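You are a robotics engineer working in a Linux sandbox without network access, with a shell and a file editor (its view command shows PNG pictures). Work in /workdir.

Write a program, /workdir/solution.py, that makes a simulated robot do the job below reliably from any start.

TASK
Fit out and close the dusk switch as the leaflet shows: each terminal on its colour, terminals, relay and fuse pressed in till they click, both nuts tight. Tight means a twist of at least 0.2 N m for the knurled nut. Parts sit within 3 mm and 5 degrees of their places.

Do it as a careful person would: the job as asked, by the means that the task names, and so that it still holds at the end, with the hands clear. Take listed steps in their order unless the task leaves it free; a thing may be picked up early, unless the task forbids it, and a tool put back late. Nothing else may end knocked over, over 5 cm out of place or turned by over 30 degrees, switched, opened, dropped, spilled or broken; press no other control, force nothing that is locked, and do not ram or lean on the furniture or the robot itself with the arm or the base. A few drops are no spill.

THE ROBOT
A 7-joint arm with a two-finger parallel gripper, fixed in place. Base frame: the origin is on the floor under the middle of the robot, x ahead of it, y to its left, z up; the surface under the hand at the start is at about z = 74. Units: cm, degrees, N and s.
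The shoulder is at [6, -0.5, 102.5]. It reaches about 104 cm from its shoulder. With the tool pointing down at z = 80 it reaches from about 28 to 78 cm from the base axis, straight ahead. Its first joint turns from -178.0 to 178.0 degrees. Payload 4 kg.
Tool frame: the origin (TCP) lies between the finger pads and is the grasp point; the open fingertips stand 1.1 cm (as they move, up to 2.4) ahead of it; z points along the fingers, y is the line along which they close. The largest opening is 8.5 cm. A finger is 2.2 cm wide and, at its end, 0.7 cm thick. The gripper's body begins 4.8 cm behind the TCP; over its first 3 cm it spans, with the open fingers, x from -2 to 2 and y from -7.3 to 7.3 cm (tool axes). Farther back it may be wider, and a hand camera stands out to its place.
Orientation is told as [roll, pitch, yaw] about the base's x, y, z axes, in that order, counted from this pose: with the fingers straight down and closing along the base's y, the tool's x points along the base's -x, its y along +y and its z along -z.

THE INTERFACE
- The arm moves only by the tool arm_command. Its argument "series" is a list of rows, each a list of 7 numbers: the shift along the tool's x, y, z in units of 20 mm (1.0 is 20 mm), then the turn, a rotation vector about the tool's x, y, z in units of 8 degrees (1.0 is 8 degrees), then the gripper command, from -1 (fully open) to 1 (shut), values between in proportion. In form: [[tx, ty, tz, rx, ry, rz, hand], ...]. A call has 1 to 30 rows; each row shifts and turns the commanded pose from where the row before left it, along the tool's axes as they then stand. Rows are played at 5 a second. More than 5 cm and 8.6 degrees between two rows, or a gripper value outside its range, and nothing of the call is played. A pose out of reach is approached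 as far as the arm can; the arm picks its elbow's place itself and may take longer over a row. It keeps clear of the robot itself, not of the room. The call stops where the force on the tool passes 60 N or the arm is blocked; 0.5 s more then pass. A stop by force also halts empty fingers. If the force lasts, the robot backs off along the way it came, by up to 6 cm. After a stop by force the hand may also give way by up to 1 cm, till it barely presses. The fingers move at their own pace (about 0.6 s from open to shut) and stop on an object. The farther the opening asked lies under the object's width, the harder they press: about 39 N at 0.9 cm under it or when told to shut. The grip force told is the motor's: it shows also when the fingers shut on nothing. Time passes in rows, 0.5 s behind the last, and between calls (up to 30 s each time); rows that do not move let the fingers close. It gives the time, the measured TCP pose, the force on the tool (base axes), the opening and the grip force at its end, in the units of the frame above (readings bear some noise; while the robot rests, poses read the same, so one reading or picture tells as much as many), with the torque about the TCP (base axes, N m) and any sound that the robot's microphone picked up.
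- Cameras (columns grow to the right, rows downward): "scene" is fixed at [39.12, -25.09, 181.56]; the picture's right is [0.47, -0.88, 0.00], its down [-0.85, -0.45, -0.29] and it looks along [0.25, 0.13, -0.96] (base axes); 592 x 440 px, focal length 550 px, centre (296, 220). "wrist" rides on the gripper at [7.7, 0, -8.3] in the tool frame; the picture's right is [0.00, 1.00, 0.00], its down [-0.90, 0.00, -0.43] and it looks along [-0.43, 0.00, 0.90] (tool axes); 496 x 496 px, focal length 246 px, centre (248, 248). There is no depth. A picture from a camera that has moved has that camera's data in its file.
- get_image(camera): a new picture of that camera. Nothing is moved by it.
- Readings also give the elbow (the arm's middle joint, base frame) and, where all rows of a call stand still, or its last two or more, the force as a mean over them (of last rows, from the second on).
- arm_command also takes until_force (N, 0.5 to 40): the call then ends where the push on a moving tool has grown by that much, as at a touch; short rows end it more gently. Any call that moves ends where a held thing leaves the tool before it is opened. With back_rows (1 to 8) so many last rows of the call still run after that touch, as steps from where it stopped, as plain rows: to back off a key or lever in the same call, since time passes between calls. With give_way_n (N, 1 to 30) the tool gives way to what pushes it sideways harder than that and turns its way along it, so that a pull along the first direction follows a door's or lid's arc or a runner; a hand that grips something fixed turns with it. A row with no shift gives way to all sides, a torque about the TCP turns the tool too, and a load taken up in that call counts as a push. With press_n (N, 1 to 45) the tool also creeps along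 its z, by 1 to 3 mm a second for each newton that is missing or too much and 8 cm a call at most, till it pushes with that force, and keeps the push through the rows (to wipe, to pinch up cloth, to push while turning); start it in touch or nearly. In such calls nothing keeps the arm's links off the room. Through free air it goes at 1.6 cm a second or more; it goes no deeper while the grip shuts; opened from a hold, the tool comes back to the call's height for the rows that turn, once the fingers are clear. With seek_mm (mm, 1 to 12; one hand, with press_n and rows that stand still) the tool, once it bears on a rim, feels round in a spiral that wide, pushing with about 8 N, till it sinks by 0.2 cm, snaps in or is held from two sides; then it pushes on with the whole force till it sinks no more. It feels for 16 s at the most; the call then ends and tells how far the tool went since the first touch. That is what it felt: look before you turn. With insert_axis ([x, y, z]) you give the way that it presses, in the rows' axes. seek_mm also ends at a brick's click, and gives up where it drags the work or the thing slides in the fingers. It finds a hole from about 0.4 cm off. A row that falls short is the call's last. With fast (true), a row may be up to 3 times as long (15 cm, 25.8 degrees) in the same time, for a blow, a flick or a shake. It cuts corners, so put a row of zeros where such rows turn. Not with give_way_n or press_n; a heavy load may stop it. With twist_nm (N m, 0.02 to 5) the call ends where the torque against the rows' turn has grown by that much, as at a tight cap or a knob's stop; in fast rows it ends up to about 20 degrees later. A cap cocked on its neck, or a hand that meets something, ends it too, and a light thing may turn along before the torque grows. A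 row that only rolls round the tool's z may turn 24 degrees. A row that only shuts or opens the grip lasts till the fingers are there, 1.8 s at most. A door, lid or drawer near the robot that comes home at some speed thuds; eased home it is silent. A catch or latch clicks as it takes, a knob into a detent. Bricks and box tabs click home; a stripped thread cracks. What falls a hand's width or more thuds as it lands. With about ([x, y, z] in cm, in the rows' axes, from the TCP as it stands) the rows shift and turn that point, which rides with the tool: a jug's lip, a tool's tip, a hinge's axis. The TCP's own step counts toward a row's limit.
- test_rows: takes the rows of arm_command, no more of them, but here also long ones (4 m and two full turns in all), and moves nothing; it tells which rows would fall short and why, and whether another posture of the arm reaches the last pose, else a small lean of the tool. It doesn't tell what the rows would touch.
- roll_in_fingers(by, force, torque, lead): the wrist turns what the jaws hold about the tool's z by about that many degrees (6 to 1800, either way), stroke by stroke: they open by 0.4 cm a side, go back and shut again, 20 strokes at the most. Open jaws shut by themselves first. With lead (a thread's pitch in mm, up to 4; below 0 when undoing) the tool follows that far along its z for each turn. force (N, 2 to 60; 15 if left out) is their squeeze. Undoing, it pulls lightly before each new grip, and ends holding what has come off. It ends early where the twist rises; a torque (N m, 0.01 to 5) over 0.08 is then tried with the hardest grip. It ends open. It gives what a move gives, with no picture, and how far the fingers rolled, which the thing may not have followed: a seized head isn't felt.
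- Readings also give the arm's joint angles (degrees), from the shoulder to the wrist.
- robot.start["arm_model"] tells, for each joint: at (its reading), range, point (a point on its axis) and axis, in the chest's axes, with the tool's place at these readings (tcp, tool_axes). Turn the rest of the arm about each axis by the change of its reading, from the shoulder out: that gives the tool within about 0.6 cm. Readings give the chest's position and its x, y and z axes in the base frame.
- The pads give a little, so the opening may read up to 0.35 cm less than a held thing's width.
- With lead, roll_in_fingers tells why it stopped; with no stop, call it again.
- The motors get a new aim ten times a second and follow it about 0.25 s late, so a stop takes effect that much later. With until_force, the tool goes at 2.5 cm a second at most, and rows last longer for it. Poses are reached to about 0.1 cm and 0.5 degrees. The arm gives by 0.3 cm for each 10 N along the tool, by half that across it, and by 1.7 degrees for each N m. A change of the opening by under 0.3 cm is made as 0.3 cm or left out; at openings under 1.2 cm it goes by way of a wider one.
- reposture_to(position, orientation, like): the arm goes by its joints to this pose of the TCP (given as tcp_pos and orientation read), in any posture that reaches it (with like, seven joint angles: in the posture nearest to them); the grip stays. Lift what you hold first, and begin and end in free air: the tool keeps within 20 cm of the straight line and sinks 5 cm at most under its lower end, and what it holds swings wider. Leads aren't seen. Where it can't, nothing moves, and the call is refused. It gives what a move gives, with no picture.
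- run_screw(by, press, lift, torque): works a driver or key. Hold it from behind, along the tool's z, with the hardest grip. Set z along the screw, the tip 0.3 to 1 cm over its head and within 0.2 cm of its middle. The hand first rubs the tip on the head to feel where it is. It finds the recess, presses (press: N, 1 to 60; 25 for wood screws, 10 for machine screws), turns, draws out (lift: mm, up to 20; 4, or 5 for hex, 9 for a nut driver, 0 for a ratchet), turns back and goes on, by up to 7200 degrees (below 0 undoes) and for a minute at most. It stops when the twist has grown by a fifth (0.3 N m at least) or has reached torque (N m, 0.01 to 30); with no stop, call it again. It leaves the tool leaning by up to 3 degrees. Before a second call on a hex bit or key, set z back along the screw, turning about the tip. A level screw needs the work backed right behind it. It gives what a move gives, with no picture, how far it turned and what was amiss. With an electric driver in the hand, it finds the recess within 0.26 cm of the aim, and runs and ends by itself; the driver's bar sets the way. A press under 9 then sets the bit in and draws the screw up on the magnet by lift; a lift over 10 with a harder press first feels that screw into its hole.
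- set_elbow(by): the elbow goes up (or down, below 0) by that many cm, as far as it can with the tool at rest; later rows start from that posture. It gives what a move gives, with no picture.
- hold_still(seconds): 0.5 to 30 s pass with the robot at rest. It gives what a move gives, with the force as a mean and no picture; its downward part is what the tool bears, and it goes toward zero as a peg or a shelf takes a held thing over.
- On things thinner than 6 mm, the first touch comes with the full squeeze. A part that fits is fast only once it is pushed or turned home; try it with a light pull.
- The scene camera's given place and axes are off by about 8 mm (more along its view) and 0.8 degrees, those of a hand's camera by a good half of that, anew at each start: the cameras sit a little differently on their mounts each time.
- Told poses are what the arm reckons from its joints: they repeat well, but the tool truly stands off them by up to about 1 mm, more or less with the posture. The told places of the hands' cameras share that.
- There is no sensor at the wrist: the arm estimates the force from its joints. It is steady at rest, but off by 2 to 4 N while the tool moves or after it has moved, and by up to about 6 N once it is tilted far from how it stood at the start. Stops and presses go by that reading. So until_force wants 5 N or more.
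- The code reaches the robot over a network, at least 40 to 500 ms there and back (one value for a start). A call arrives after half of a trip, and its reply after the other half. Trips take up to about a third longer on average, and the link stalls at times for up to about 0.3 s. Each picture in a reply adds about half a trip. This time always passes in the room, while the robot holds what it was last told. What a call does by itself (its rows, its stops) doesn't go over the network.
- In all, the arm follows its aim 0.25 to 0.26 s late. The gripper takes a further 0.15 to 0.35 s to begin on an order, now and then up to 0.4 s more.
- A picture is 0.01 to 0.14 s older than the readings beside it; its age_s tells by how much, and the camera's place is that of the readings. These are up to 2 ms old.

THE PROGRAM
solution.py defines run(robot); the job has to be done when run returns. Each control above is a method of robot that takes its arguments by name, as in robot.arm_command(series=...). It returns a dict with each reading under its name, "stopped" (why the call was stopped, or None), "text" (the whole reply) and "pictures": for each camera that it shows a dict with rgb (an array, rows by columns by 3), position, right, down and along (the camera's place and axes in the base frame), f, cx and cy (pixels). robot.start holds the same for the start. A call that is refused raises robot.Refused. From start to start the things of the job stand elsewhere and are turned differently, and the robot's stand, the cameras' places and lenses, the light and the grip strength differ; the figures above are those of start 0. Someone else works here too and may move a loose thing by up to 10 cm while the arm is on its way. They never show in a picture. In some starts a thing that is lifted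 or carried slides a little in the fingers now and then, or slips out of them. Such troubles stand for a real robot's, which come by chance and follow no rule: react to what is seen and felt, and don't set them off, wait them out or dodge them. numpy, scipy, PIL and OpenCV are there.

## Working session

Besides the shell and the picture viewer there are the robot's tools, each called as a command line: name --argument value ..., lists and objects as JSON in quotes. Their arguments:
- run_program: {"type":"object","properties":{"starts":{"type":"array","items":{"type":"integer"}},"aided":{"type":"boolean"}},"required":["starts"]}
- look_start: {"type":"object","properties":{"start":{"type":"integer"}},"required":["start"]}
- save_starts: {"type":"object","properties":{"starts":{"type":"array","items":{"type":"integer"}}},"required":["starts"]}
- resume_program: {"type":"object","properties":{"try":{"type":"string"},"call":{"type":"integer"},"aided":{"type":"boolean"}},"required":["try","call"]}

Start 0 reads:
clock: 0.0
tcp_pos: [43.36, -15.15, 107.56]
orientation: [0.0, 0.0, 0.1]
wrist_force: [0.0, 0.0, 0.0]
moment: [0.0, 0.0, 0.0]
gripper_width: 8.53
finger_force: 0.0
joint angles: [-2.2, 13.0, 26.0, 87.2, -5.8, 81.2, -151.5]
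elbow: [15.68, -1.01, 143.42]
chest position: [-0.0, 0.0, 102.49]
chest axes: [[1.0, 0.0004, 0.0], [-0.0004, 1.0, 0.0], [0.0, 0.0, 1.0]]
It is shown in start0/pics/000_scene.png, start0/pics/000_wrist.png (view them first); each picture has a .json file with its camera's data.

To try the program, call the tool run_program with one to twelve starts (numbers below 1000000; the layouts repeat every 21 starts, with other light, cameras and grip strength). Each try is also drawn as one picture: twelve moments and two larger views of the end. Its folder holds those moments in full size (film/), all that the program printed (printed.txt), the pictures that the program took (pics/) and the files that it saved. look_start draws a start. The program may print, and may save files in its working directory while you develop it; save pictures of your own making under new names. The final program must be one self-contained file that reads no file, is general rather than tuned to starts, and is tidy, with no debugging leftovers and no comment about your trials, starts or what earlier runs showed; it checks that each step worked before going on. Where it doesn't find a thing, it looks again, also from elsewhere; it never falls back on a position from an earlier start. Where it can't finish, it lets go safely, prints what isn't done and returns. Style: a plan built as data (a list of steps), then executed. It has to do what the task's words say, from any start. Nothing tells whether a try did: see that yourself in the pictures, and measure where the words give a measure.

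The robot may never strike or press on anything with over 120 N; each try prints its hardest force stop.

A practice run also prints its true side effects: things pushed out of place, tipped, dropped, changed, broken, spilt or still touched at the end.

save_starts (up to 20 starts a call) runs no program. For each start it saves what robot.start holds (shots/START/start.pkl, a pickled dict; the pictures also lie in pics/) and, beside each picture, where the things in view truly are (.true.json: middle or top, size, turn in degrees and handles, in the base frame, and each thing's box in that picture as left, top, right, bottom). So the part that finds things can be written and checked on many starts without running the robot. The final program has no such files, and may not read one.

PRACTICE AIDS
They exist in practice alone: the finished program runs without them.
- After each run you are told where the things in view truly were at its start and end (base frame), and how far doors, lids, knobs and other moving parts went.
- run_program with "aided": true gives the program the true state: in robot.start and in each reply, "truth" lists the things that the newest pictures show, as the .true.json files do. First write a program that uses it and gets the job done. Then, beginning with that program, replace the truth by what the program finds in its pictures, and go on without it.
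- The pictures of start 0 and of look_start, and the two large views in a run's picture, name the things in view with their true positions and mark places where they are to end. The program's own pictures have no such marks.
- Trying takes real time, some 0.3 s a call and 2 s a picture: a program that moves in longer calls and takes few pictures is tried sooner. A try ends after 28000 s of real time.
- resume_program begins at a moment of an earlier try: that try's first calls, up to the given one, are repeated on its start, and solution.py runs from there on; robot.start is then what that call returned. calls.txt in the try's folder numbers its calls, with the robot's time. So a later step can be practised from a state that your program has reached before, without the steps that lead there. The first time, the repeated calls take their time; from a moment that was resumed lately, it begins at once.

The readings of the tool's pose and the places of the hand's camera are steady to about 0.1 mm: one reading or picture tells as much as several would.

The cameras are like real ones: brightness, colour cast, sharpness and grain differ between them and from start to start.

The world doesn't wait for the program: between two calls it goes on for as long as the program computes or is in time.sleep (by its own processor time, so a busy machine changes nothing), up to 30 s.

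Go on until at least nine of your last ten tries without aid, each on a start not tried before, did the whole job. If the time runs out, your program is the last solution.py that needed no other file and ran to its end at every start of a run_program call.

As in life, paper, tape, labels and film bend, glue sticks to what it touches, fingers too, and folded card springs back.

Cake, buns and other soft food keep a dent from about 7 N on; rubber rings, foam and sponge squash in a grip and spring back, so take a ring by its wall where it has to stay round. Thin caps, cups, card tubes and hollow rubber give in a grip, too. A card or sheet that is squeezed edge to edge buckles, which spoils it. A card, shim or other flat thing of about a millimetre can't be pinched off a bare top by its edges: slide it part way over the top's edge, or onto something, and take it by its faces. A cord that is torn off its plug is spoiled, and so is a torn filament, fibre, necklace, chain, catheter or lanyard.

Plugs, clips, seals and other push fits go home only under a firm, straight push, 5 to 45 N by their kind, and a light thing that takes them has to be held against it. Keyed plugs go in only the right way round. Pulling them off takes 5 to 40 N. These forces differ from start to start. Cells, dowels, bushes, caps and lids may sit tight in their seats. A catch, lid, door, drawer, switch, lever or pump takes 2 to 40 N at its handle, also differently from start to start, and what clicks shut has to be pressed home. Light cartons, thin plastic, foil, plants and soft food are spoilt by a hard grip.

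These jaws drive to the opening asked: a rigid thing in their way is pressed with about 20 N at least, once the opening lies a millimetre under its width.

```bash
cd /workdir; ls -laR . | head -50; cat start0/pics/*.json; nproc; free -g; python3 -V; pip list 2>/dev/null
```

```text
.:
total 16
drwxr-xr-x  4 agent agent 4096 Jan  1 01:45 .
drwxr-xr-x 22 root  root  4096 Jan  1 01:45 ..
drwxr-xr-x  2 agent agent 4096 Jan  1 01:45 pics
drwxr-xr-x  3 agent agent 4096 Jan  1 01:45 start0

./pics:
total 8
drwxr-xr-x 2 agent agent 4096 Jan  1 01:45 .
drwxr-xr-x 4 agent agent 4096 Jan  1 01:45 ..

./start0:
total 12
drwxr-xr-x 3 agent agent 4096 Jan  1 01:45 .
drwxr-xr-x 4 agent agent 4096 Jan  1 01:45 ..
drwxr-xr-x 2 agent agent 4096 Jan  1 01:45 pics

./start0/pics:
total 748
drwxr-xr-x 2 agent agent   4096 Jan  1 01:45 .
drwxr-xr-x 3 agent agent   4096 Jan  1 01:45 ..
-rw-r--r-- 1 agent agent    196 Jan  1  1970 000_scene.json
-rw-r--r-- 1 agent agent 399738 Jan  1  1970 000_scene.png
-rw-r--r-- 1 agent agent    193 Jan  1  1970 000_wrist.json
-rw-r--r-- 1 agent agent 344845 Jan  1  1970 000_wrist.png
{"position": [39.12, -25.09, 181.56], "right": [0.469, -0.8832, 0.0], "down": [-0.8463, -0.4494, -0.2858], "along": [0.2525, 0.1341, -0.9583], "f": 550.3, "cx": 296.0, "cy": 220.0, "age_s": 0.071}{"position": [35.65, -15.13, 115.86], "right": [-0.0031, 1.0, 0.0015], "down": [0.9027, 0.0022, 0.4305], "along": [0.4305, 0.0026, -0.9027], "f": 246.5, "cx": 248.0, "cy": 248.0, "age_s": 0.05}2
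               total        used        free      shared  buff/cache   available
Mem:               3           0           3           0           0           3
Swap:              0           0           0
Python 3.13.15
```

View /workdir/start0/pics/000_scene.png

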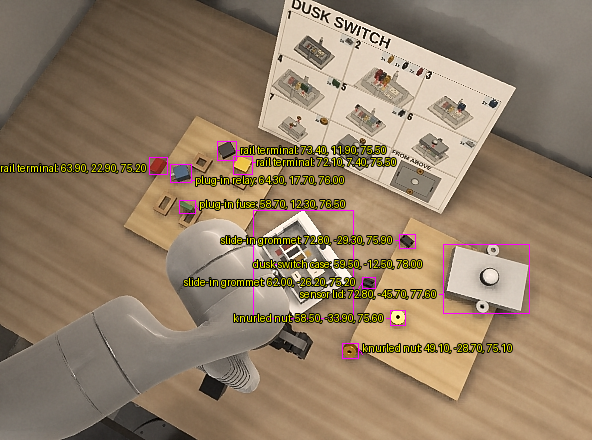

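View /workdir/start0/pics/000_wrist.png

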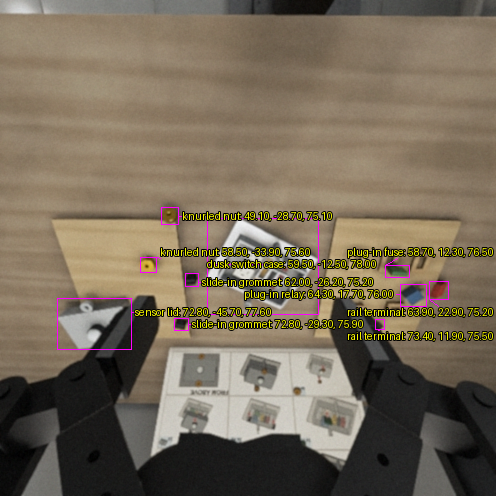

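save_starts --starts '[0,1,2,3,4,5,6,7,8,9,10,11,12,13,14,15,16,17,18,19]'

```text
shots/0: start.pkl, pics/000_scene.true.json, pics/000_wrist.true.json
shots/1: start.pkl, pics/000_scene.true.json, pics/000_wrist.true.json
shots/2: start.pkl, pics/000_scene.true.json, pics/000_wrist.true.json
shots/3: start.pkl, pics/000_scene.true.json, pics/000_wrist.true.json
shots/4: start.pkl, pics/000_scene.true.json, pics/000_wrist.true.json
shots/5: start.pkl, pics/000_scene.true.json, pics/000_wrist.true.json
shots/6: start.pkl, pics/000_scene.true.json, pics/000_wrist.true.json
shots/7: start.pkl, pics/000_scene.true.json, pics/000_wrist.true.json
shots/8: start.pkl, pics/000_scene.true.json, pics/000_wrist.true.json
shots/9: start.pkl, pics/000_scene.true.json, pics/000_wrist.true.json
shots/10: start.pkl, pics/000_scene.true.json, pics/000_wrist.true.json
shots/11: start.pkl, pics/000_scene.true.json, pics/000_wrist.true.json
shots/12: start.pkl, pics/000_scene.true.json, pics/000_wrist.true.json
shots/13: start.pkl, pics/000_scene.true.json, pics/000_wrist.true.json
shots/14: start.pkl, pics/000_scene.true.json, pics/000_wrist.true.json
shots/15: start.pkl, pics/000_scene.true.json, pics/000_wrist.true.json
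shots/16: start.pkl, pics/000_scene.true.json, pics/000_wrist.true.json
shots/17: start.pkl, pics/000_scene.true.json, pics/000_wrist.true.json
shots/18: start.pkl, pics/000_scene.true.json, pics/000_wrist.true.json
shots/19: start.pkl, pics/000_scene.true.json, pics/000_wrist.true.json
```

```bash
cd /workdir; ls -R shots | head -40; cat shots/0/pics/*true.json; python3 -c "
import numpy, scipy, cv2, PIL; print(numpy.__version__, scipy.__version__, cv2.__version__, PIL.__version__)"
```

```text
shots:
0
1
10
11
12
13
14
15
16
17
18
19
2
3
4
5
6
7
8
9

shots/0:
pics
start.pkl

shots/0/pics:
000_scene.json
000_scene.png
000_scene.true.json
000_wrist.json
000_wrist.png
000_wrist.true.json

shots/1:
pics
start.pkl

shots/1/pics:
000_scene.json
{"time_s": 0.0, "things": [{"name": "dusk switch case", "centre": [59.5, -12.5, 78.0], "size": [17.0, 13.6, 8.1], "yaw": -118.0, "tilt": 0, "foot_top_z": [74.0, 82.1], "box": [253, 210, 353, 318]}, {"name": "slide-in grommet", "centre": [62.0, -26.2, 75.2], "size": [1.3, 2.4, 2.0], "yaw": -175.0, "tilt": 90, "foot_top_z": [74.0, 76.4], "box": [362, 277, 375, 288]}, {"name": "slide-in grommet", "centre": [72.8, -29.3, 75.9], "size": [1.3, 2.4, 2.0], "yaw": -15.0, "tilt": 0, "foot_top_z": [74.9, 76.9], "box": [399, 234, 415, 248]}, {"name": "sensor lid", "centre": [72.8, -45.7, 77.6], "size": [14.0, 13.5, 5.5], "yaw": 102.0, "tilt": 0, "foot_top_z": [74.9, 80.4], "box": [443, 244, 529, 313]}, {"name": "rail terminal", "centre": [63.9, 22.9, 75.2], "size": [1.2, 2.6, 3.0], "yaw": 89.0, "tilt": 90, "foot_top_z": [74.0, 76.3], "box": [149, 157, 167, 174]}, {"name": "rail terminal", "centre": [73.4, 11.9, 75.5], "size": [1.2, 2.6, 3.0], "yaw": -27.0, "tilt": 90, "foot_top_z": [74.9, 76.1], "box": [217, 141, 236, 160]}, {"name": "rail terminal",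 "centre": [72.1, 7.4, 75.5], "size": [1.2, 2.6, 3.0], "yaw": 88.0, "tilt": 90, "foot_top_z": [74.9, 76.1], "box": [233, 156, 252, 174]}, {"name": "plug-in relay", "centre": [64.3, 17.7, 76.0], "size": [2.6, 2.2, 3.8], "yaw": 46.0, "tilt": 90, "foot_top_z": [74.9, 77.1], "box": [170, 164, 191, 182]}, {"name": "plug-in fuse", "centre": [58.7, 12.3, 76.5], "size": [2.9, 0.9, 3.2], "yaw": -91.0, "tilt": 0, "foot_top_z": [74.9, 78.1], "box": [179, 200, 195, 213]}, {"name": "knurled nut", "centre": [49.1, -28.7, 75.1], "size": [2.6, 2.6, 1.5], "yaw": -100.0, "tilt": 42, "foot_top_z": [73.5, 76.7], "box": [342, 343, 358, 358]}, {"name": "knurled nut", "centre": [58.5, -33.9, 75.6], "size": [2.6, 2.6, 1.5], "yaw": 85.0, "tilt": 0, "foot_top_z": [74.9, 76.4], "box": [390, 310, 405, 325]}]}{"time_s": 0.0, "things": [{"name": "dusk switch case", "centre": [59.5, -12.5, 78.0], "size": [17.0, 13.6, 8.1], "yaw": -118.0, "tilt": 0, "foot_top_z": [74.0, 82.1], "box": [207, 218, 318, 314]}, {"name": "slide-in grommet", "centre": [62.0, -26.2, 75.2], "size": [1.3, 2.4, 2.0], "yaw": -175.0, "tilt": 90, "foot_top_z": [74.0, 76.4], "box": [185, 273, 198, 286]}, {"name": "slide-in grommet", "centre": [72.8, -29.3, 75.9], "size": [1.3, 2.4, 2.0], "yaw": -15.0, "tilt": 0, "foot_top_z": [74.9, 76.9], "box": [174, 318, 188, 330]}, {"name": "sensor lid", "centre": [72.8, -45.7, 77.6], "size": [14.0, 13.5, 5.5], "yaw": 102.0, "tilt": 0, "foot_top_z": [74.9, 80.4], "box": [57, 298, 131, 349]}, {"name": "rail terminal", "centre": [63.9, 22.9, 75.2], "size": [1.2, 2.6, 3.0], "yaw": 89.0, "tilt": 90, "foot_top_z": [74.0, 76.3], "box": [429, 281, 448, 299]}, {"name": "rail terminal", "centre": [73.4, 11.9, 75.5], "size": [1.2, 2.6, 3.0], "yaw": -27.0, "tilt": 90, "foot_top_z": [74.9, 76.1], "box": [375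, 319, 384, 329]}, {"name": "rail terminal", "centre": [72.1, 7.4, 75.5], "size": [1.2, 2.6, 3.0], "yaw": 88.0, "tilt": 90, "foot_top_z": [74.9, 76.1]}, {"name": "plug-in relay", "centre": [64.3, 17.7, 76.0], "size": [2.6, 2.2, 3.8], "yaw": 46.0, "tilt": 90, "foot_top_z": [74.9, 77.1], "box": [400, 284, 426, 306]}, {"name": "plug-in fuse", "centre": [58.7, 12.3, 76.5], "size": [2.9, 0.9, 3.2], "yaw": -91.0, "tilt": 0, "foot_top_z": [74.9, 78.1], "box": [385, 265, 409, 277]}, {"name": "knurled nut", "centre": [49.1, -28.7, 75.1], "size": [2.6, 2.6, 1.5], "yaw": -100.0, "tilt": 42, "foot_top_z": [73.5, 76.7], "box": [161, 207, 178, 224]}, {"name": "knurled nut", "centre": [58.5, -33.9, 75.6], "size": [2.6, 2.6, 1.5], "yaw": 85.0, "tilt": 0, "foot_top_z": [74.9, 76.4], "box": [140, 257, 156, 272]}]}2.3.5 1.16.1 4.12.0 12.3.0
```

```bash
cd /workdir; python3 -c "
import json,pickle
for s in range(20):
    t=json.load(open(f'shots/{s}/pics/000_scene.true.json'))['things']
    d=pickle.load(open(f'shots/{s}/start.pkl','rb'))
    print('start',s,d['tcp_pos'],d['orientation'])
    for x in t: print('   ',x['name'],x['centre'],x['size'],x['yaw'],x['tilt'],x['foot_top_z'],[k for k in x if k not in ('name','centre','size','yaw','tilt','foot_top_z','box')])
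d=pickle.load(open('shots/0/start.pkl','rb'))
for k,v in d.items():
    if k!='pictures': print(k,v)
"
python3 -c "
from PIL import Image
import glob
for cam in ['scene','wrist']:
    ims=[Image.open(f'/workdir/shots/{s}/pics/000_{cam}.png') for s in range(20)]
    w,h=ims[0].size
    for k in range(4):
        M=Image.new('RGB',(w*3,h*2))
        for i,im in enumerate(ims[k*6:k*6+6]): M.paste(im,((i%3)*w,(i//3)*h))
        M.save(f'/tmp/m_{cam}{k}.png')
"
```

```text
start 0 [43.36, -15.15, 107.56] [0.0, 0.0, 0.1]
    dusk switch case [59.5, -12.5, 78.0] [17.0, 13.6, 8.1] -118.0 0 [74.0, 82.1] []
    slide-in grommet [62.0, -26.2, 75.2] [1.3, 2.4, 2.0] -175.0 90 [74.0, 76.4] []
    slide-in grommet [72.8, -29.3, 75.9] [1.3, 2.4, 2.0] -15.0 0 [74.9, 76.9] []
    sensor lid [72.8, -45.7, 77.6] [14.0, 13.5, 5.5] 102.0 0 [74.9, 80.4] []
    rail terminal [63.9, 22.9, 75.2] [1.2, 2.6, 3.0] 89.0 90 [74.0, 76.3] []
    rail terminal [73.4, 11.9, 75.5] [1.2, 2.6, 3.0] -27.0 90 [74.9, 76.1] []
    rail terminal [72.1, 7.4, 75.5] [1.2, 2.6, 3.0] 88.0 90 [74.9, 76.1] []
    plug-in relay [64.3, 17.7, 76.0] [2.6, 2.2, 3.8] 46.0 90 [74.9, 77.1] []
    plug-in fuse [58.7, 12.3, 76.5] [2.9, 0.9, 3.2] -91.0 0 [74.9, 78.1] []
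    knurled nut [49.1, -28.7, 75.1] [2.6, 2.6, 1.5] -100.0 42 [73.5, 76.7] []
    knurled nut [58.5, -33.9, 75.6] [2.6, 2.6, 1.5] 85.0 0 [74.9, 76.4] []
start 1 [30.22, 31.3, 105.91] [0.0, 0.0, 0.0]
    dusk switch case [65.9, -2.8, 78.0] [17.0, 13.6, 8.1] -158.0 0 [74.0, 82.1] []
    slide-in grommet [59.7, -37.8, 75.9] [1.3, 2.4, 2.0] 39.0 0 [74.9, 76.9] []
    slide-in grommet [57.3, -30.8, 75.9] [1.3, 2.4, 2.0] 141.0 0 [74.9, 76.9] []
    sensor lid [70.6, -27.7, 77.6] [14.0, 13.5, 5.5] -94.0 0 [74.9, 80.4] []
    rail terminal [64.3, 31.5, 75.5] [1.2, 2.6, 3.0] 37.0 90 [74.9, 76.1] []
    rail terminal [64.1, 12.8, 75.5] [1.2, 2.6, 3.0] 168.0 90 [74.9, 76.1] []
    rail terminal [47.6, 19.0, 74.6] [1.2, 2.6, 3.0] 140.0 90 [74.0, 75.2] []
    plug-in relay [48.1, 10.9, 75.5] [2.6, 2.2, 3.8] 160.0 90 [74.0, 77.1] []
    plug-in fuse [73.3, 29.8, 75.3] [2.9, 0.9, 3.2] -150.0 90 [74.9, 75.8] []
    knurled nut [65.9, -39.7, 75.1] [2.6, 2.6, 1.5] 177.0 40 [73.6, 76.6] []
    knurled nut [50.7, -32.4, 75.6] [2.6, 2.6, 1.5] 6.0 0 [74.9, 76.4] []
start 2 [42.54, 30.28, 101.32] [0.0, 0.0, 0.0]
    dusk switch case [66.8, -7.7, 78.0] [17.0, 13.6, 8.1] 33.0 0 [74.0, 82.1] []
    slide-in grommet [70.2, -22.1, 74.6] [1.3, 2.4, 2.0] -97.0 90 [74.0, 75.3] []
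    slide-in grommet [68.0, -30.6, 75.9] [1.3, 2.4, 2.0] 153.0 0 [74.9, 76.9] []
    sensor lid [67.7, -45.0, 77.6] [14.0, 13.5, 5.5] 117.0 0 [74.9, 80.4] []
    rail terminal [75.6, 26.4, 75.5] [1.2, 2.6, 3.0] 31.0 90 [74.9, 76.1] []
    rail terminal [49.9, 12.7, 75.5] [1.2, 2.6, 3.0] 90.0 90 [74.9, 76.1] []
    rail terminal [73.4, 9.9, 75.5] [1.2, 2.6, 3.0] -15.0 90 [74.9, 76.1] []
    plug-in relay [73.8, 19.7, 76.0] [2.6, 2.2, 3.8] 117.0 90 [74.9, 77.1] []
    plug-in fuse [63.9, 18.9, 75.3] [2.9, 0.9, 3.2] -173.0 90 [74.9, 75.8] []
    knurled nut [59.0, -30.5, 75.6] [2.6, 2.6, 1.5] -72.0 0 [74.9, 76.4] []
    knurled nut [49.5, -22.5, 74.9] [2.6, 2.6, 1.5] 138.0 17 [73.7, 76.2] []
    electrics board [63.0, 17.6, 75.0] [22.0, 28.0, 2.0] -93.0 0 [74.0, 76.0] []
start 3 [41.7, -14.06, 107.07] [0.0, 0.1, 0.3]
    dusk switch case [63.3, -15.4, 78.0] [17.0, 13.6, 8.1] -172.0 0 [74.0, 82.1] []
    slide-in grommet [56.9, -32.0, 75.9] [1.3, 2.4, 2.0] -47.0 0 [74.9, 76.9] []
    slide-in grommet [65.4, -26.1, 75.2] [1.3, 2.4, 2.0] 180.0 90 [74.0, 76.4] []
    sensor lid [63.2, -49.8, 77.6] [14.0, 13.5, 5.5] -141.0 0 [74.9, 80.4] []
    rail terminal [76.4, 6.4, 75.5] [1.2, 2.6, 3.0] -152.0 90 [74.9, 76.1] []
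    rail terminal [69.0, 20.2, 75.5] [1.2, 2.6, 3.0] 75.0 90 [74.9, 76.1] []
    rail terminal [57.3, 3.2, 75.5] [1.2, 2.6, 3.0] -145.0 90 [74.9, 76.1] []
    plug-in relay [79.7, 11.4, 76.0] [2.6, 2.2, 3.8] -3.0 90 [74.9, 77.1] []
    plug-in fuse [61.6, -1.1, 75.3] [2.9, 0.9, 3.2] -173.0 90 [74.9, 75.8] []
    knurled nut [81.4, -27.2, 75.1] [2.6, 2.6, 1.5] -32.0 46 [73.3, 77.0] []
    knurled nut [54.7, -27.1, 75.1] [2.6, 2.6, 1.5] -178.0 41 [73.5, 76.7] []
start 4 [45.72, 1.27, 106.04] [-0.1, -0.1, 0.0]
    dusk switch case [56.6, -1.7, 78.0] [17.0, 13.6, 8.1] 91.0 0 [74.0, 82.1] []
    slide-in grommet [51.7, -26.3, 75.9] [1.3, 2.4, 2.0] 121.0 0 [74.9, 76.9] []
    slide-in grommet [58.2, -23.8, 75.9] [1.3, 2.4, 2.0] -74.0 0 [74.9, 76.9] []
    sensor lid [68.7, -36.4, 77.6] [14.0, 13.5, 5.5] -4.0 0 [74.9, 80.4] []
    rail terminal [68.0, 11.0, 75.5] [1.2, 2.6, 3.0] -81.0 90 [74.9, 76.1] []
    rail terminal [78.6, 22.2, 75.4] [1.2, 2.6, 3.0] -2.0 98 [74.0, 76.7] []
    rail terminal [64.4, 11.8, 75.5] [1.2, 2.6, 3.0] -36.0 90 [74.9, 76.1] []
    plug-in relay [74.8, 30.9, 76.0] [2.6, 2.2, 3.8] -24.0 90 [74.9, 77.1] []
    plug-in fuse [71.1, 33.1, 74.4] [2.9, 0.9, 3.2] -104.0 90 [74.0, 74.9] []
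    knurled nut [68.8, -21.5, 75.6] [2.6, 2.6, 1.5] -82.0 0 [74.9, 76.4] []
    knurled nut [52.8, -17.1, 75.1] [2.6, 2.6, 1.5] -8.0 44 [73.5, 76.7] []
    electrics board [64.1, 20.5, 75.0] [22.0, 28.0, 2.0] -92.0 0 [74.0, 76.0] []
start 5 [45.93, -1.64, 103.96] [0.0, 0.1, -0.1]
    dusk switch case [61.9, -4.7, 78.0] [17.0, 13.6, 8.1] -148.0 0 [74.0, 82.1] []
    slide-in grommet [69.9, -22.2, 75.9] [1.3, 2.4, 2.0] -146.0 0 [74.9, 76.9] []
    slide-in grommet [55.9, -26.5, 75.9] [1.3, 2.4, 2.0] 93.0 0 [74.9, 76.9] []
    sensor lid [80.1, -34.0, 77.6] [14.0, 13.5, 5.5] 86.0 7 [73.8, 81.3] []
    rail terminal [66.2, 11.6, 75.3] [1.2, 2.6, 3.0] -70.0 105 [74.0, 76.5] []
    rail terminal [78.7, 31.5, 75.5] [1.2, 2.6, 3.0] 18.0 90 [74.9, 76.1] []
    rail terminal [61.3, 19.0, 75.5] [1.2, 2.6, 3.0] 23.0 90 [74.9, 76.1] []
    plug-in relay [79.6, 13.9, 75.3] [2.6, 2.2, 3.8] -86.0 90 [74.0, 76.6] []
    plug-in fuse [64.9, 24.4, 75.3] [2.9, 0.9, 3.2] 94.0 90 [74.9, 75.8] []
    knurled nut [59.7, -40.8, 75.2] [2.6, 2.6, 1.5] -165.0 54 [73.5, 76.9] []
    knurled nut [54.2, -32.7, 75.1] [2.6, 2.6, 1.5] -56.0 48 [73.3, 77.0] []
    electrics board [66.7, 24.2, 75.0] [22.0, 28.0, 2.0] -70.0 0 [74.0, 76.0] []
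start 6 [43.31, -4.67, 106.17] [0.0, 0.0, 0.1]
    dusk switch case [61.1, -3.7, 78.0] [17.0, 13.6, 8.1] 8.0 0 [74.0, 82.1] []
    slide-in grommet [53.6, -21.2, 75.9] [1.3, 2.4, 2.0] 153.0 0 [74.9, 76.9] []
    slide-in grommet [42.5, -34.4, 74.6] [1.3, 2.4, 2.0] 93.0 90 [74.0, 75.3] []
    sensor lid [59.3, -35.0, 77.6] [14.0, 13.5, 5.5] -84.0 0 [74.9, 80.4] []
    rail terminal [71.9, 24.3, 75.3] [1.2, 2.6, 3.0] 2.0 80 [74.0, 76.5] []
    rail terminal [54.4, 23.5, 75.5] [1.2, 2.6, 3.0] -56.0 90 [74.9, 76.1] []
    rail terminal [47.2, 12.2, 75.5] [1.2, 2.6, 3.0] 128.0 90 [74.9, 76.1] []
    plug-in relay [57.0, 29.3, 76.0] [2.6, 2.2, 3.8] 32.0 90 [74.9, 77.1] []
    plug-in fuse [55.3, 14.2, 75.3] [2.9, 0.9, 3.2] -4.0 90 [74.9, 75.8] []
    knurled nut [68.8, -18.3, 75.6] [2.6, 2.6, 1.5] -88.0 0 [74.9, 76.4] []
    knurled nut [46.1, -22.3, 75.6] [2.6, 2.6, 1.5] -139.0 0 [74.9, 76.4] []
    electrics board [57.3, 21.1, 75.0] [22.0, 28.0, 2.0] -88.0 0 [74.0, 76.0] []
    closing board [58.8, -29.5, 74.4] [22.0, 28.0, 0.9] -88.0 0 [74.0, 74.9] []
start 7 [45.97, 1.22, 104.82] [0.0, 0.0, 0.0]
    dusk switch case [59.8, -4.8, 78.0] [17.0, 13.6, 8.1] 167.0 0 [74.0, 82.1] []
    slide-in grommet [63.6, -40.8, 75.9] [1.3, 2.4, 2.0] 37.0 0 [74.9, 76.9] []
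    slide-in grommet [44.7, -24.7, 75.9] [1.3, 2.4, 2.0] 150.0 0 [74.9, 76.9] []
    sensor lid [63.1, -31.0, 77.6] [14.0, 13.5, 5.5] -86.0 0 [74.9, 80.4] []
    rail terminal [46.6, 13.6, 75.5] [1.2, 2.6, 3.0] 178.0 90 [74.9, 76.1] []
    rail terminal [54.8, 10.3, 75.5] [1.2, 2.6, 3.0] -90.0 90 [74.9, 76.1] []
    rail terminal [51.2, 11.1, 75.5] [1.2, 2.6, 3.0] -132.0 90 [74.9, 76.1] []
    plug-in relay [58.1, 16.0, 76.0] [2.6, 2.2, 3.8] -170.0 90 [74.9, 77.1] []
    plug-in fuse [66.9, 25.6, 75.3] [2.9, 0.9, 3.2] -165.0 90 [74.9, 75.8] []
    knurled nut [57.9, -19.6, 75.2] [2.6, 2.6, 1.5] 155.0 51 [73.3, 77.1] []
    knurled nut [45.9, -38.9, 75.6] [2.6, 2.6, 1.5] -169.0 0 [74.9, 76.4] []
    electrics board [58.6, 21.3, 75.0] [22.0, 28.0, 2.0] -88.0 0 [74.0, 76.0] []
    dusk switch leaflet [85.1, -2.6, 87.3] [42.0, 19.3, 26.5] -89.0 0 [74.0, 100.5] []
start 8 [32.72, 32.33, 105.68] [0.0, 0.0, 0.0]
    dusk switch case [63.2, 0.2, 78.0] [17.0, 13.6, 8.1] 158.0 0 [74.0, 82.1] []
    slide-in grommet [51.8, -31.2, 75.9] [1.3, 2.4, 2.0] 178.0 0 [74.9, 76.9] []
    slide-in grommet [68.6, -12.8, 75.4] [1.3, 2.4, 2.0] 1.0 27 [73.9, 76.8] []
    sensor lid [68.3, -29.7, 77.6] [14.0, 13.5, 5.5] 82.0 0 [74.9, 80.4] []
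    rail terminal [59.2, 35.1, 75.5] [1.2, 2.6, 3.0] 1.0 90 [74.9, 76.1] []
    rail terminal [70.7, 35.1, 75.5] [1.2, 2.6, 3.0] 76.0 90 [74.9, 76.1] []
    rail terminal [75.6, 29.1, 75.3] [1.2, 2.6, 3.0] -5.0 104 [74.0, 76.5] []
    plug-in relay [71.0, 30.0, 76.0] [2.6, 2.2, 3.8] 9.0 90 [74.9, 77.1] []
    plug-in fuse [72.3, 18.7, 75.3] [2.9, 0.9, 3.2] -44.0 90 [74.9, 75.8] []
    knurled nut [57.9, -28.6, 75.6] [2.6, 2.6, 1.5] -176.0 0 [74.9, 76.4] []
    knurled nut [50.8, -26.5, 75.6] [2.6, 2.6, 1.5] -146.0 0 [74.9, 76.4] []
    electrics board [60.8, 29.6, 75.0] [22.0, 28.0, 2.0] -95.0 0 [74.0, 76.0] []
start 9 [49.67, 21.92, 99.14] [-0.1, 0.0, 0.1]
    dusk switch case [63.9, -13.3, 78.0] [17.0, 13.6, 8.1] -36.0 0 [74.0, 82.1] []
    slide-in grommet [63.7, -37.4, 75.9] [1.3, 2.4, 2.0] -161.0 0 [74.9, 76.9] []
    slide-in grommet [55.6, -38.9, 75.9] [1.3, 2.4, 2.0] -155.0 0 [74.9, 76.9] []
    sensor lid [75.4, -39.3, 77.6] [14.0, 13.5, 5.5] 4.0 0 [74.9, 80.4] []
    rail terminal [62.7, 22.9, 75.2] [1.2, 2.6, 3.0] 90.0 109 [74.0, 76.4] []
    rail terminal [78.1, 2.3, 75.5] [1.2, 2.6, 3.0] -78.0 90 [74.9, 76.1] []
    rail terminal [75.1, 18.7, 75.5] [1.2, 2.6, 3.0] -91.0 90 [74.9, 76.1] []
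    plug-in relay [82.6, 16.8, 76.0] [2.6, 2.2, 3.8] 173.0 90 [74.9, 77.1] []
    plug-in fuse [55.7, 7.9, 75.3] [2.9, 0.9, 3.2] -132.0 90 [74.9, 75.8] []
    knurled nut [62.3, -44.8, 75.6] [2.6, 2.6, 1.5] -72.0 0 [74.9, 76.4] []
    knurled nut [67.3, -28.2, 75.6] [2.6, 2.6, 1.5] 81.0 0 [74.9, 76.4] []
    electrics board [69.0, 11.0, 75.0] [22.0, 28.0, 2.0] -90.0 0 [74.0, 76.0] []
start 10 [42.15, -29.83, 103.21] [0.0, -0.1, 0.0]
    dusk switch case [51.9, -13.1, 78.0] [17.0, 13.6, 8.1] 10.0 0 [74.0, 82.1] []
    slide-in grommet [52.5, -46.8, 75.9] [1.3, 2.4, 2.0] 33.0 0 [74.9, 76.9] []
    slide-in grommet [43.8, -38.2, 74.6] [1.3, 2.4, 2.0] 44.0 90 [74.0, 75.3] []
    sensor lid [62.7, -35.3, 77.6] [14.0, 13.5, 5.5] 83.0 0 [74.9, 80.4] []
    rail terminal [58.1, 1.1, 75.5] [1.2, 2.6, 3.0] -10.0 90 [74.9, 76.1] []
    rail terminal [71.0, 3.5, 75.5] [1.2, 2.6, 3.0] -41.0 90 [74.9, 76.1] []
    rail terminal [50.7, -1.5, 75.1] [1.2, 2.6, 3.0] -93.0 79 [74.0, 76.3] []
    plug-in relay [45.8, 1.4, 76.0] [2.6, 2.2, 3.8] -59.0 90 [74.9, 77.1] []
    plug-in fuse [66.1, 0.7, 75.3] [2.9, 0.9, 3.2] 74.0 90 [74.9, 75.8] []
    knurled nut [46.9, -30.0, 75.6] [2.6, 2.6, 1.5] -45.0 0 [74.9, 76.4] []
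    knurled nut [44.3, -42.3, 75.1] [2.6, 2.6, 1.5] 107.0 42 [73.4, 76.8] []
    closing board [59.4, -39.3, 74.4] [22.0, 28.0, 0.9] -92.0 0 [74.0, 74.9] []
start 11 [27.65, -36.73, 104.35] [0.0, 0.0, 0.0]
    dusk switch case [56.1, -13.5, 78.0] [17.0, 13.6, 8.1] 69.0 0 [74.0, 82.1] []
    slide-in grommet [69.5, -30.6, 75.9] [1.3, 2.4, 2.0] 22.0 0 [74.9, 76.9] []
    slide-in grommet [66.9, -38.2, 75.9] [1.3, 2.4, 2.0] 172.0 0 [74.9, 76.9] []
    sensor lid [62.5, -50.7, 77.6] [14.0, 13.5, 5.5] 90.0 0 [74.9, 80.4] []
    rail terminal [54.3, 18.1, 75.5] [1.2, 2.6, 3.0] 162.0 90 [74.9, 76.1] []
    rail terminal [60.2, 16.5, 75.5] [1.2, 2.6, 3.0] 119.0 90 [74.9, 76.1] []
    rail terminal [62.8, 22.6, 75.5] [1.2, 2.6, 3.0] 69.0 90 [74.9, 76.1] []
    plug-in relay [58.4, 8.8, 76.0] [2.6, 2.2, 3.8] 29.0 90 [74.9, 77.1] []
    plug-in fuse [44.8, 1.2, 75.3] [2.9, 0.9, 3.2] 175.0 90 [74.9, 75.8] []
    knurled nut [55.5, -34.1, 75.6] [2.6, 2.6, 1.5] -45.0 0 [74.9, 76.4] []
    knurled nut [45.2, -45.2, 75.6] [2.6, 2.6, 1.5] -68.0 0 [74.9, 76.4] []
    closing board [59.3, -40.2, 74.4] [22.0, 28.0, 0.9] -92.0 0 [74.0, 74.9] []
start 12 [50.71, 3.36, 99.09] [0.0, -0.1, 0.0]
    dusk switch case [66.1, -18.7, 78.0] [17.0, 13.6, 8.1] -67.0 0 [74.0, 82.1] []
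    slide-in grommet [63.6, -41.5, 75.9] [1.3, 2.4, 2.0] 23.0 0 [74.9, 76.9] []
    slide-in grommet [62.5, -34.2, 75.9] [1.3, 2.4, 2.0] -143.0 0 [74.9, 76.9] []
    sensor lid [75.6, -42.9, 77.6] [14.0, 13.5, 5.5] 93.0 0 [74.9, 80.4] []
    rail terminal [58.6, -0.9, 75.5] [1.2, 2.6, 3.0] -83.0 90 [74.9, 76.1] []
    rail terminal [83.6, 8.0, 75.1] [1.2, 2.6, 3.0] -12.0 66 [73.9, 76.2] []
    rail terminal [54.7, -3.4, 75.5] [1.2, 2.6, 3.0] 177.0 90 [74.9, 76.1] []
    plug-in relay [76.7, 11.4, 76.0] [2.6, 2.2, 3.8] -5.0 90 [74.9, 77.1] []
    plug-in fuse [73.6, 6.3, 75.3] [2.9, 0.9, 3.2] 166.0 90 [74.9, 75.8] []
    knurled nut [57.0, -34.9, 75.6] [2.6, 2.6, 1.5] -40.0 0 [74.9, 76.4] []
    knurled nut [55.6, -44.1, 75.6] [2.6, 2.6, 1.5] -76.0 0 [74.9, 76.4] []
    electrics board [68.3, 6.4, 75.0] [22.0, 28.0, 2.0] -91.0 0 [74.0, 76.0] []
start 13 [45.81, -4.43, 107.76] [0.0, -0.1, 0.0]
    dusk switch case [63.3, 0.2, 78.0] [17.0, 13.6, 8.1] 42.0 0 [74.0, 82.1] []
    slide-in grommet [69.5, -17.1, 75.9] [1.3, 2.4, 2.0] -36.0 0 [74.9, 76.9] []
    slide-in grommet [61.0, -20.4, 75.9] [1.3, 2.4, 2.0] -149.0 0 [74.9, 76.9] []
    sensor lid [62.9, -32.2, 77.6] [14.0, 13.5, 5.5] -179.0 0 [74.9, 80.4] []
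    rail terminal [52.9, 14.4, 75.3] [1.2, 2.6, 3.0] -92.0 120 [74.0, 76.5] []
    rail terminal [74.6, 30.5, 75.5] [1.2, 2.6, 3.0] -21.0 90 [74.9, 76.1] []
    rail terminal [49.2, 15.8, 75.5] [1.2, 2.6, 3.0] -102.0 90 [74.9, 76.1] []
    plug-in relay [65.9, 25.5, 76.0] [2.6, 2.2, 3.8] 20.0 90 [74.9, 77.1] []
    plug-in fuse [73.8, 20.6, 75.3] [2.9, 0.9, 3.2] 83.0 90 [74.9, 75.8] []
    knurled nut [50.0, -31.7, 75.6] [2.6, 2.6, 1.5] -23.0 0 [74.9, 76.4] []
    knurled nut [49.7, -21.4, 75.6] [2.6, 2.6, 1.5] 163.0 0 [74.9, 76.4] []
    closing board [61.7, -27.5, 74.4] [22.0, 28.0, 0.9] -88.0 0 [74.0, 74.9] []
start 14 [44.71, -10.76, 107.96] [0.0, 0.0, 0.0]
    dusk switch case [66.2, -16.6, 78.0] [17.0, 13.6, 8.1] -11.0 0 [74.0, 82.1] []
    slide-in grommet [50.6, -35.9, 75.9] [1.3, 2.4, 2.0] 119.0 0 [74.9, 76.9] []
    slide-in grommet [70.5, -30.7, 75.2] [1.3, 2.4, 2.0] -170.0 90 [74.0, 76.4] []
    sensor lid [70.2, -53.2, 77.6] [14.0, 13.5, 5.5] -51.0 0 [74.9, 80.4] []
    rail terminal [59.7, -3.8, 75.5] [1.2, 2.6, 3.0] -108.0 90 [74.9, 76.1] []
    rail terminal [74.6, 4.4, 75.5] [1.2, 2.6, 3.0] 166.0 90 [74.9, 76.1] []
    rail terminal [73.0, 15.9, 75.5] [1.2, 2.6, 3.0] 78.0 90 [74.9, 76.1] []
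    plug-in relay [65.7, -2.3, 76.0] [2.6, 2.2, 3.8] 130.0 90 [74.9, 77.1] []
    plug-in fuse [62.5, 7.1, 75.3] [2.9, 0.9, 3.2] -140.0 90 [74.9, 75.8] []
    knurled nut [77.1, -38.2, 75.6] [2.6, 2.6, 1.5] -133.0 0 [74.9, 76.4] []
    knurled nut [49.1, -44.0, 75.1] [2.6, 2.6, 1.5] 71.0 42 [73.4, 76.8] []
    electrics board [64.0, 6.1, 75.0] [22.0, 28.0, 2.0] -90.0 0 [74.0, 76.0] []
start 15 [38.65, -24.92, 101.2] [0.0, 0.0, 0.1]
    dusk switch case [67.9, -5.9, 78.0] [17.0, 13.6, 8.1] -22.0 0 [74.0, 82.1] []
    slide-in grommet [49.7, -37.3, 75.9] [1.3, 2.4, 2.0] 165.0 0 [74.9, 76.9] []
    slide-in grommet [50.5, -22.1, 75.0] [1.3, 2.4, 2.0] 90.0 0 [74.0, 76.0] []
    sensor lid [69.9, -43.8, 77.6] [14.0, 13.5, 5.5] 140.0 0 [74.9, 80.4] []
    rail terminal [77.6, 9.8, 75.5] [1.2, 2.6, 3.0] 12.0 90 [74.9, 76.1] []
    rail terminal [62.8, 28.1, 75.1] [1.2, 2.6, 3.0] 102.0 90 [74.0, 76.3] []
    rail terminal [52.7, 5.7, 75.5] [1.2, 2.6, 3.0] -74.0 90 [74.9, 76.1] []
    plug-in relay [58.3, 6.4, 76.0] [2.6, 2.2, 3.8] 170.0 90 [74.9, 77.1] []
    plug-in fuse [77.0, 14.6, 75.3] [2.9, 0.9, 3.2] -58.0 90 [74.9, 75.8] []
    knurled nut [74.0, -26.4, 75.6] [2.6, 2.6, 1.5] -47.0 0 [74.9, 76.4] []
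    knurled nut [58.7, -25.5, 75.6] [2.6, 2.6, 1.5] 148.0 0 [74.9, 76.4] []
    closing board [62.3, -35.2, 74.4] [22.0, 28.0, 0.9] -94.0 0 [74.0, 74.9] []
start 16 [49.21, -22.9, 102.22] [0.0, 0.0, 0.1]
    dusk switch case [61.5, -13.6, 78.0] [17.0, 13.6, 8.1] -94.0 0 [74.0, 82.1] []
    slide-in grommet [54.9, -52.2, 75.2] [1.3, 2.4, 2.0] -4.0 90 [74.0, 76.4] []
    slide-in grommet [43.0, -31.0, 74.6] [1.3, 2.4, 2.0] 136.0 90 [74.0, 75.3] []
    sensor lid [61.6, -32.8, 77.6] [14.0, 13.5, 5.5] 165.0 0 [74.9, 80.4] []
    rail terminal [63.3, 2.3, 75.4] [1.2, 2.6, 3.0] -85.0 116 [74.0, 76.9] []
    rail terminal [45.0, 9.2, 75.5] [1.2, 2.6, 3.0] -37.0 90 [74.9, 76.1] []
    rail terminal [70.3, 7.3, 75.5] [1.2, 2.6, 3.0] -5.0 90 [74.9, 76.1] []
    plug-in relay [57.5, 19.0, 76.0] [2.6, 2.2, 3.8] 135.0 90 [74.9, 77.1] []
    plug-in fuse [58.0, 8.1, 75.3] [2.9, 0.9, 3.2] -60.0 90 [74.9, 75.8] []
    knurled nut [67.4, -47.9, 75.6] [2.6, 2.6, 1.5] -11.0 0 [74.9, 76.4] []
    knurled nut [46.8, -47.6, 75.6] [2.6, 2.6, 1.5] 89.0 0 [74.9, 76.4] []
    closing board [59.0, -39.0, 74.4] [22.0, 28.0, 0.9] -90.0 0 [74.0, 74.9] []
    dusk switch leaflet [86.3, -14.1, 87.3] [42.0, 19.3, 26.5] -90.0 0 [74.0, 100.5] []
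start 17 [43.53, -14.88, 104.9] [0.1, 0.0, 0.1]
    dusk switch case [55.6, -7.5, 78.0] [17.0, 13.6, 8.1] 25.0 0 [74.0, 82.1] []
    slide-in grommet [43.2, -36.3, 74.6] [1.3, 2.4, 2.0] -98.0 90 [74.0, 75.3] []
    slide-in grommet [52.8, -23.3, 75.9] [1.3, 2.4, 2.0] -114.0 0 [74.9, 76.9] []
    sensor lid [63.9, -31.7, 77.6] [14.0, 13.5, 5.5] 77.0 0 [74.9, 80.4] []
    rail terminal [55.6, 27.6, 75.5] [1.2, 2.6, 3.0] 107.0 90 [74.9, 76.1] []
    rail terminal [58.7, 13.4, 75.5] [1.2, 2.6, 3.0] 22.0 90 [74.9, 76.1] []
    rail terminal [62.2, 27.5, 75.5] [1.2, 2.6, 3.0] -147.0 90 [74.9, 76.1] []
    plug-in relay [68.6, 25.9, 76.0] [2.6, 2.2, 3.8] 104.0 90 [74.9, 77.1] []
    plug-in fuse [67.4, 10.8, 75.3] [2.9, 0.9, 3.2] 168.0 90 [74.9, 75.8] []
    knurled nut [65.5, -44.4, 75.6] [2.6, 2.6, 1.5] 8.0 0 [74.9, 76.4] []
    knurled nut [49.0, -30.2, 75.6] [2.6, 2.6, 1.5] -148.0 0 [74.9, 76.4] []
    closing board [59.0, -34.0, 74.4] [22.0, 28.0, 0.9] -90.0 0 [74.0, 74.9] []
start 18 [35.32, 28.15, 101.49] [0.0, -0.1, 0.0]
    dusk switch case [57.6, -4.7, 78.0] [17.0, 13.6, 8.1] 7.0 0 [74.0, 82.1] []
    slide-in grommet [45.1, -28.3, 75.9] [1.3, 2.4, 2.0] 141.0 0 [74.9, 76.9] []
    slide-in grommet [70.3, -25.6, 75.9] [1.3, 2.4, 2.0] 99.0 0 [74.9, 76.9] []
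    sensor lid [66.7, -36.4, 77.6] [14.0, 13.5, 5.5] -97.0 0 [74.9, 80.4] []
    rail terminal [68.3, 20.1, 75.5] [1.2, 2.6, 3.0] -8.0 90 [74.9, 76.1] []
    rail terminal [55.9, 16.8, 75.5] [1.2, 2.6, 3.0] 141.0 90 [74.9, 76.1] []
    rail terminal [55.4, 24.5, 75.5] [1.2, 2.6, 3.0] 131.0 90 [74.9, 76.1] []
    plug-in relay [59.8, 31.8, 76.0] [2.6, 2.2, 3.8] 37.0 90 [74.9, 77.1] []
    plug-in fuse [64.3, 20.3, 75.3] [2.9, 0.9, 3.2] 22.0 90 [74.9, 75.8] []
    knurled nut [57.3, -21.7, 75.6] [2.6, 2.6, 1.5] -44.0 0 [74.9, 76.4] []
    knurled nut [63.0, -17.5, 75.1] [2.6, 2.6, 1.5] 20.0 43 [73.5, 76.7] []
    electrics board [56.8, 21.3, 75.0] [22.0, 28.0, 2.0] -107.0 0 [74.0, 76.0] []
start 19 [24.07, -42.84, 100.44] [0.0, 0.0, 0.0]
    dusk switch case [59.2, -32.4, 78.0] [17.0, 13.6, 8.1] -105.0 0 [74.0, 82.1] []
    slide-in grommet [60.4, -53.6, 75.9] [1.3, 2.4, 2.0] 82.0 0 [74.9, 76.9] []
    slide-in grommet [49.4, -51.1, 75.9] [1.3, 2.4, 2.0] -50.0 0 [74.9, 76.9] []
    sensor lid [67.2, -67.1, 77.6] [14.0, 13.5, 5.5] 69.0 0 [74.9, 80.4] []
    rail terminal [72.5, -4.4, 75.5] [1.2, 2.6, 3.0] -178.0 90 [74.9, 76.1] []
    rail terminal [65.4, -9.8, 75.5] [1.2, 2.6, 3.0] -166.0 90 [74.9, 76.1] []
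    rail terminal [49.6, -19.1, 74.6] [1.2, 2.6, 3.0] -37.0 90 [74.0, 75.2] []
    plug-in relay [65.2, -1.7, 76.0] [2.6, 2.2, 3.8] 148.0 90 [74.9, 77.1] []
    plug-in fuse [76.2, 0.2, 75.3] [2.9, 0.9, 3.2] 168.0 90 [74.9, 75.8] []
    knurled nut [73.9, -48.2, 75.6] [2.6, 2.6, 1.5] -2.0 0 [74.9, 76.4] []
    knurled nut [57.9, -48.1, 75.6] [2.6, 2.6, 1.5] 34.0 0 [74.9, 76.4] []
stopped None
text clock: 0.0
tcp_pos: [43.36, -15.15, 107.56]
orientation: [0.0, 0.0, 0.1]
wrist_force: [0.0, 0.0, 0.0]
moment: [0.0, 0.0, 0.0]
gripper_width: 8.53
finger_force: 0.0
joint angles: [-2.2, 13.0, 26.0, 87.2, -5.8, 81.2, -151.5]
elbow: [15.68, -1.01, 143.42]
chest position: [-0.0, 0.0, 102.49]
chest axes: [[1.0, 0.0004, 0.0], [-0.0004, 1.0, 0.0], [0.0, 0.0, 1.0]]
clock 0.0
tcp_pos [43.36, -15.15, 107.56]
orientation [0.0, 0.0, 0.1]
wrist_force [0.0, 0.0, 0.0]
moment [0.0, 0.0, 0.0]
gripper_width 8.53
finger_force 0.0
joint angles [-2.2, 13.0, 26.0, 87.2, -5.8, 81.2, -151.5]
elbow [15.68, -1.01, 143.42]
chest position [-0.0, 0.0, 102.49]
chest axes [[1.0, 0.0004, 0.0], [-0.0004, 1.0, 0.0], [0.0, 0.0, 1.0]]
arm_model {'at': [-2.16, 13.02, 26.02, 87.15, -5.77, 81.15, -151.47], 'range': [[-175.0, 175.0], [-126.0, 126.0], [-175.0, 175.0], [2.0, 145.0], [-175.0, 175.0], [-117.0, 117.0], [-175.0, 175.0]], 'point': [[6.0, 0.0, -12.84], [5.98, -0.54, 0.0], [10.69, -1.35, 20.5], [15.72, -0.97, 40.93], [34.12, -10.23, 37.66], [43.32, -15.21, 36.03], [43.34, -15.18, 19.29]], 'axis': [[0.0, 0.0, 1.0], [0.0378, 0.9993, 0.0], [-0.2251, 0.0085, -0.9743], [0.461, 0.8819, -0.0988], [-0.8685, 0.4712, 0.1538], [0.477, 0.8789, 0.0005], [-0.0003, -0.0004, 1.0]], 'slides': [False, False, False, False, False, False, False], 'tcp': [43.34, -15.18, 5.08], 'tool_axes': [[-1.0, -0.0007, -0.0003], [-0.0007, 1.0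, 0.0004], [0.0003, 0.0004, -1.0]]}
```

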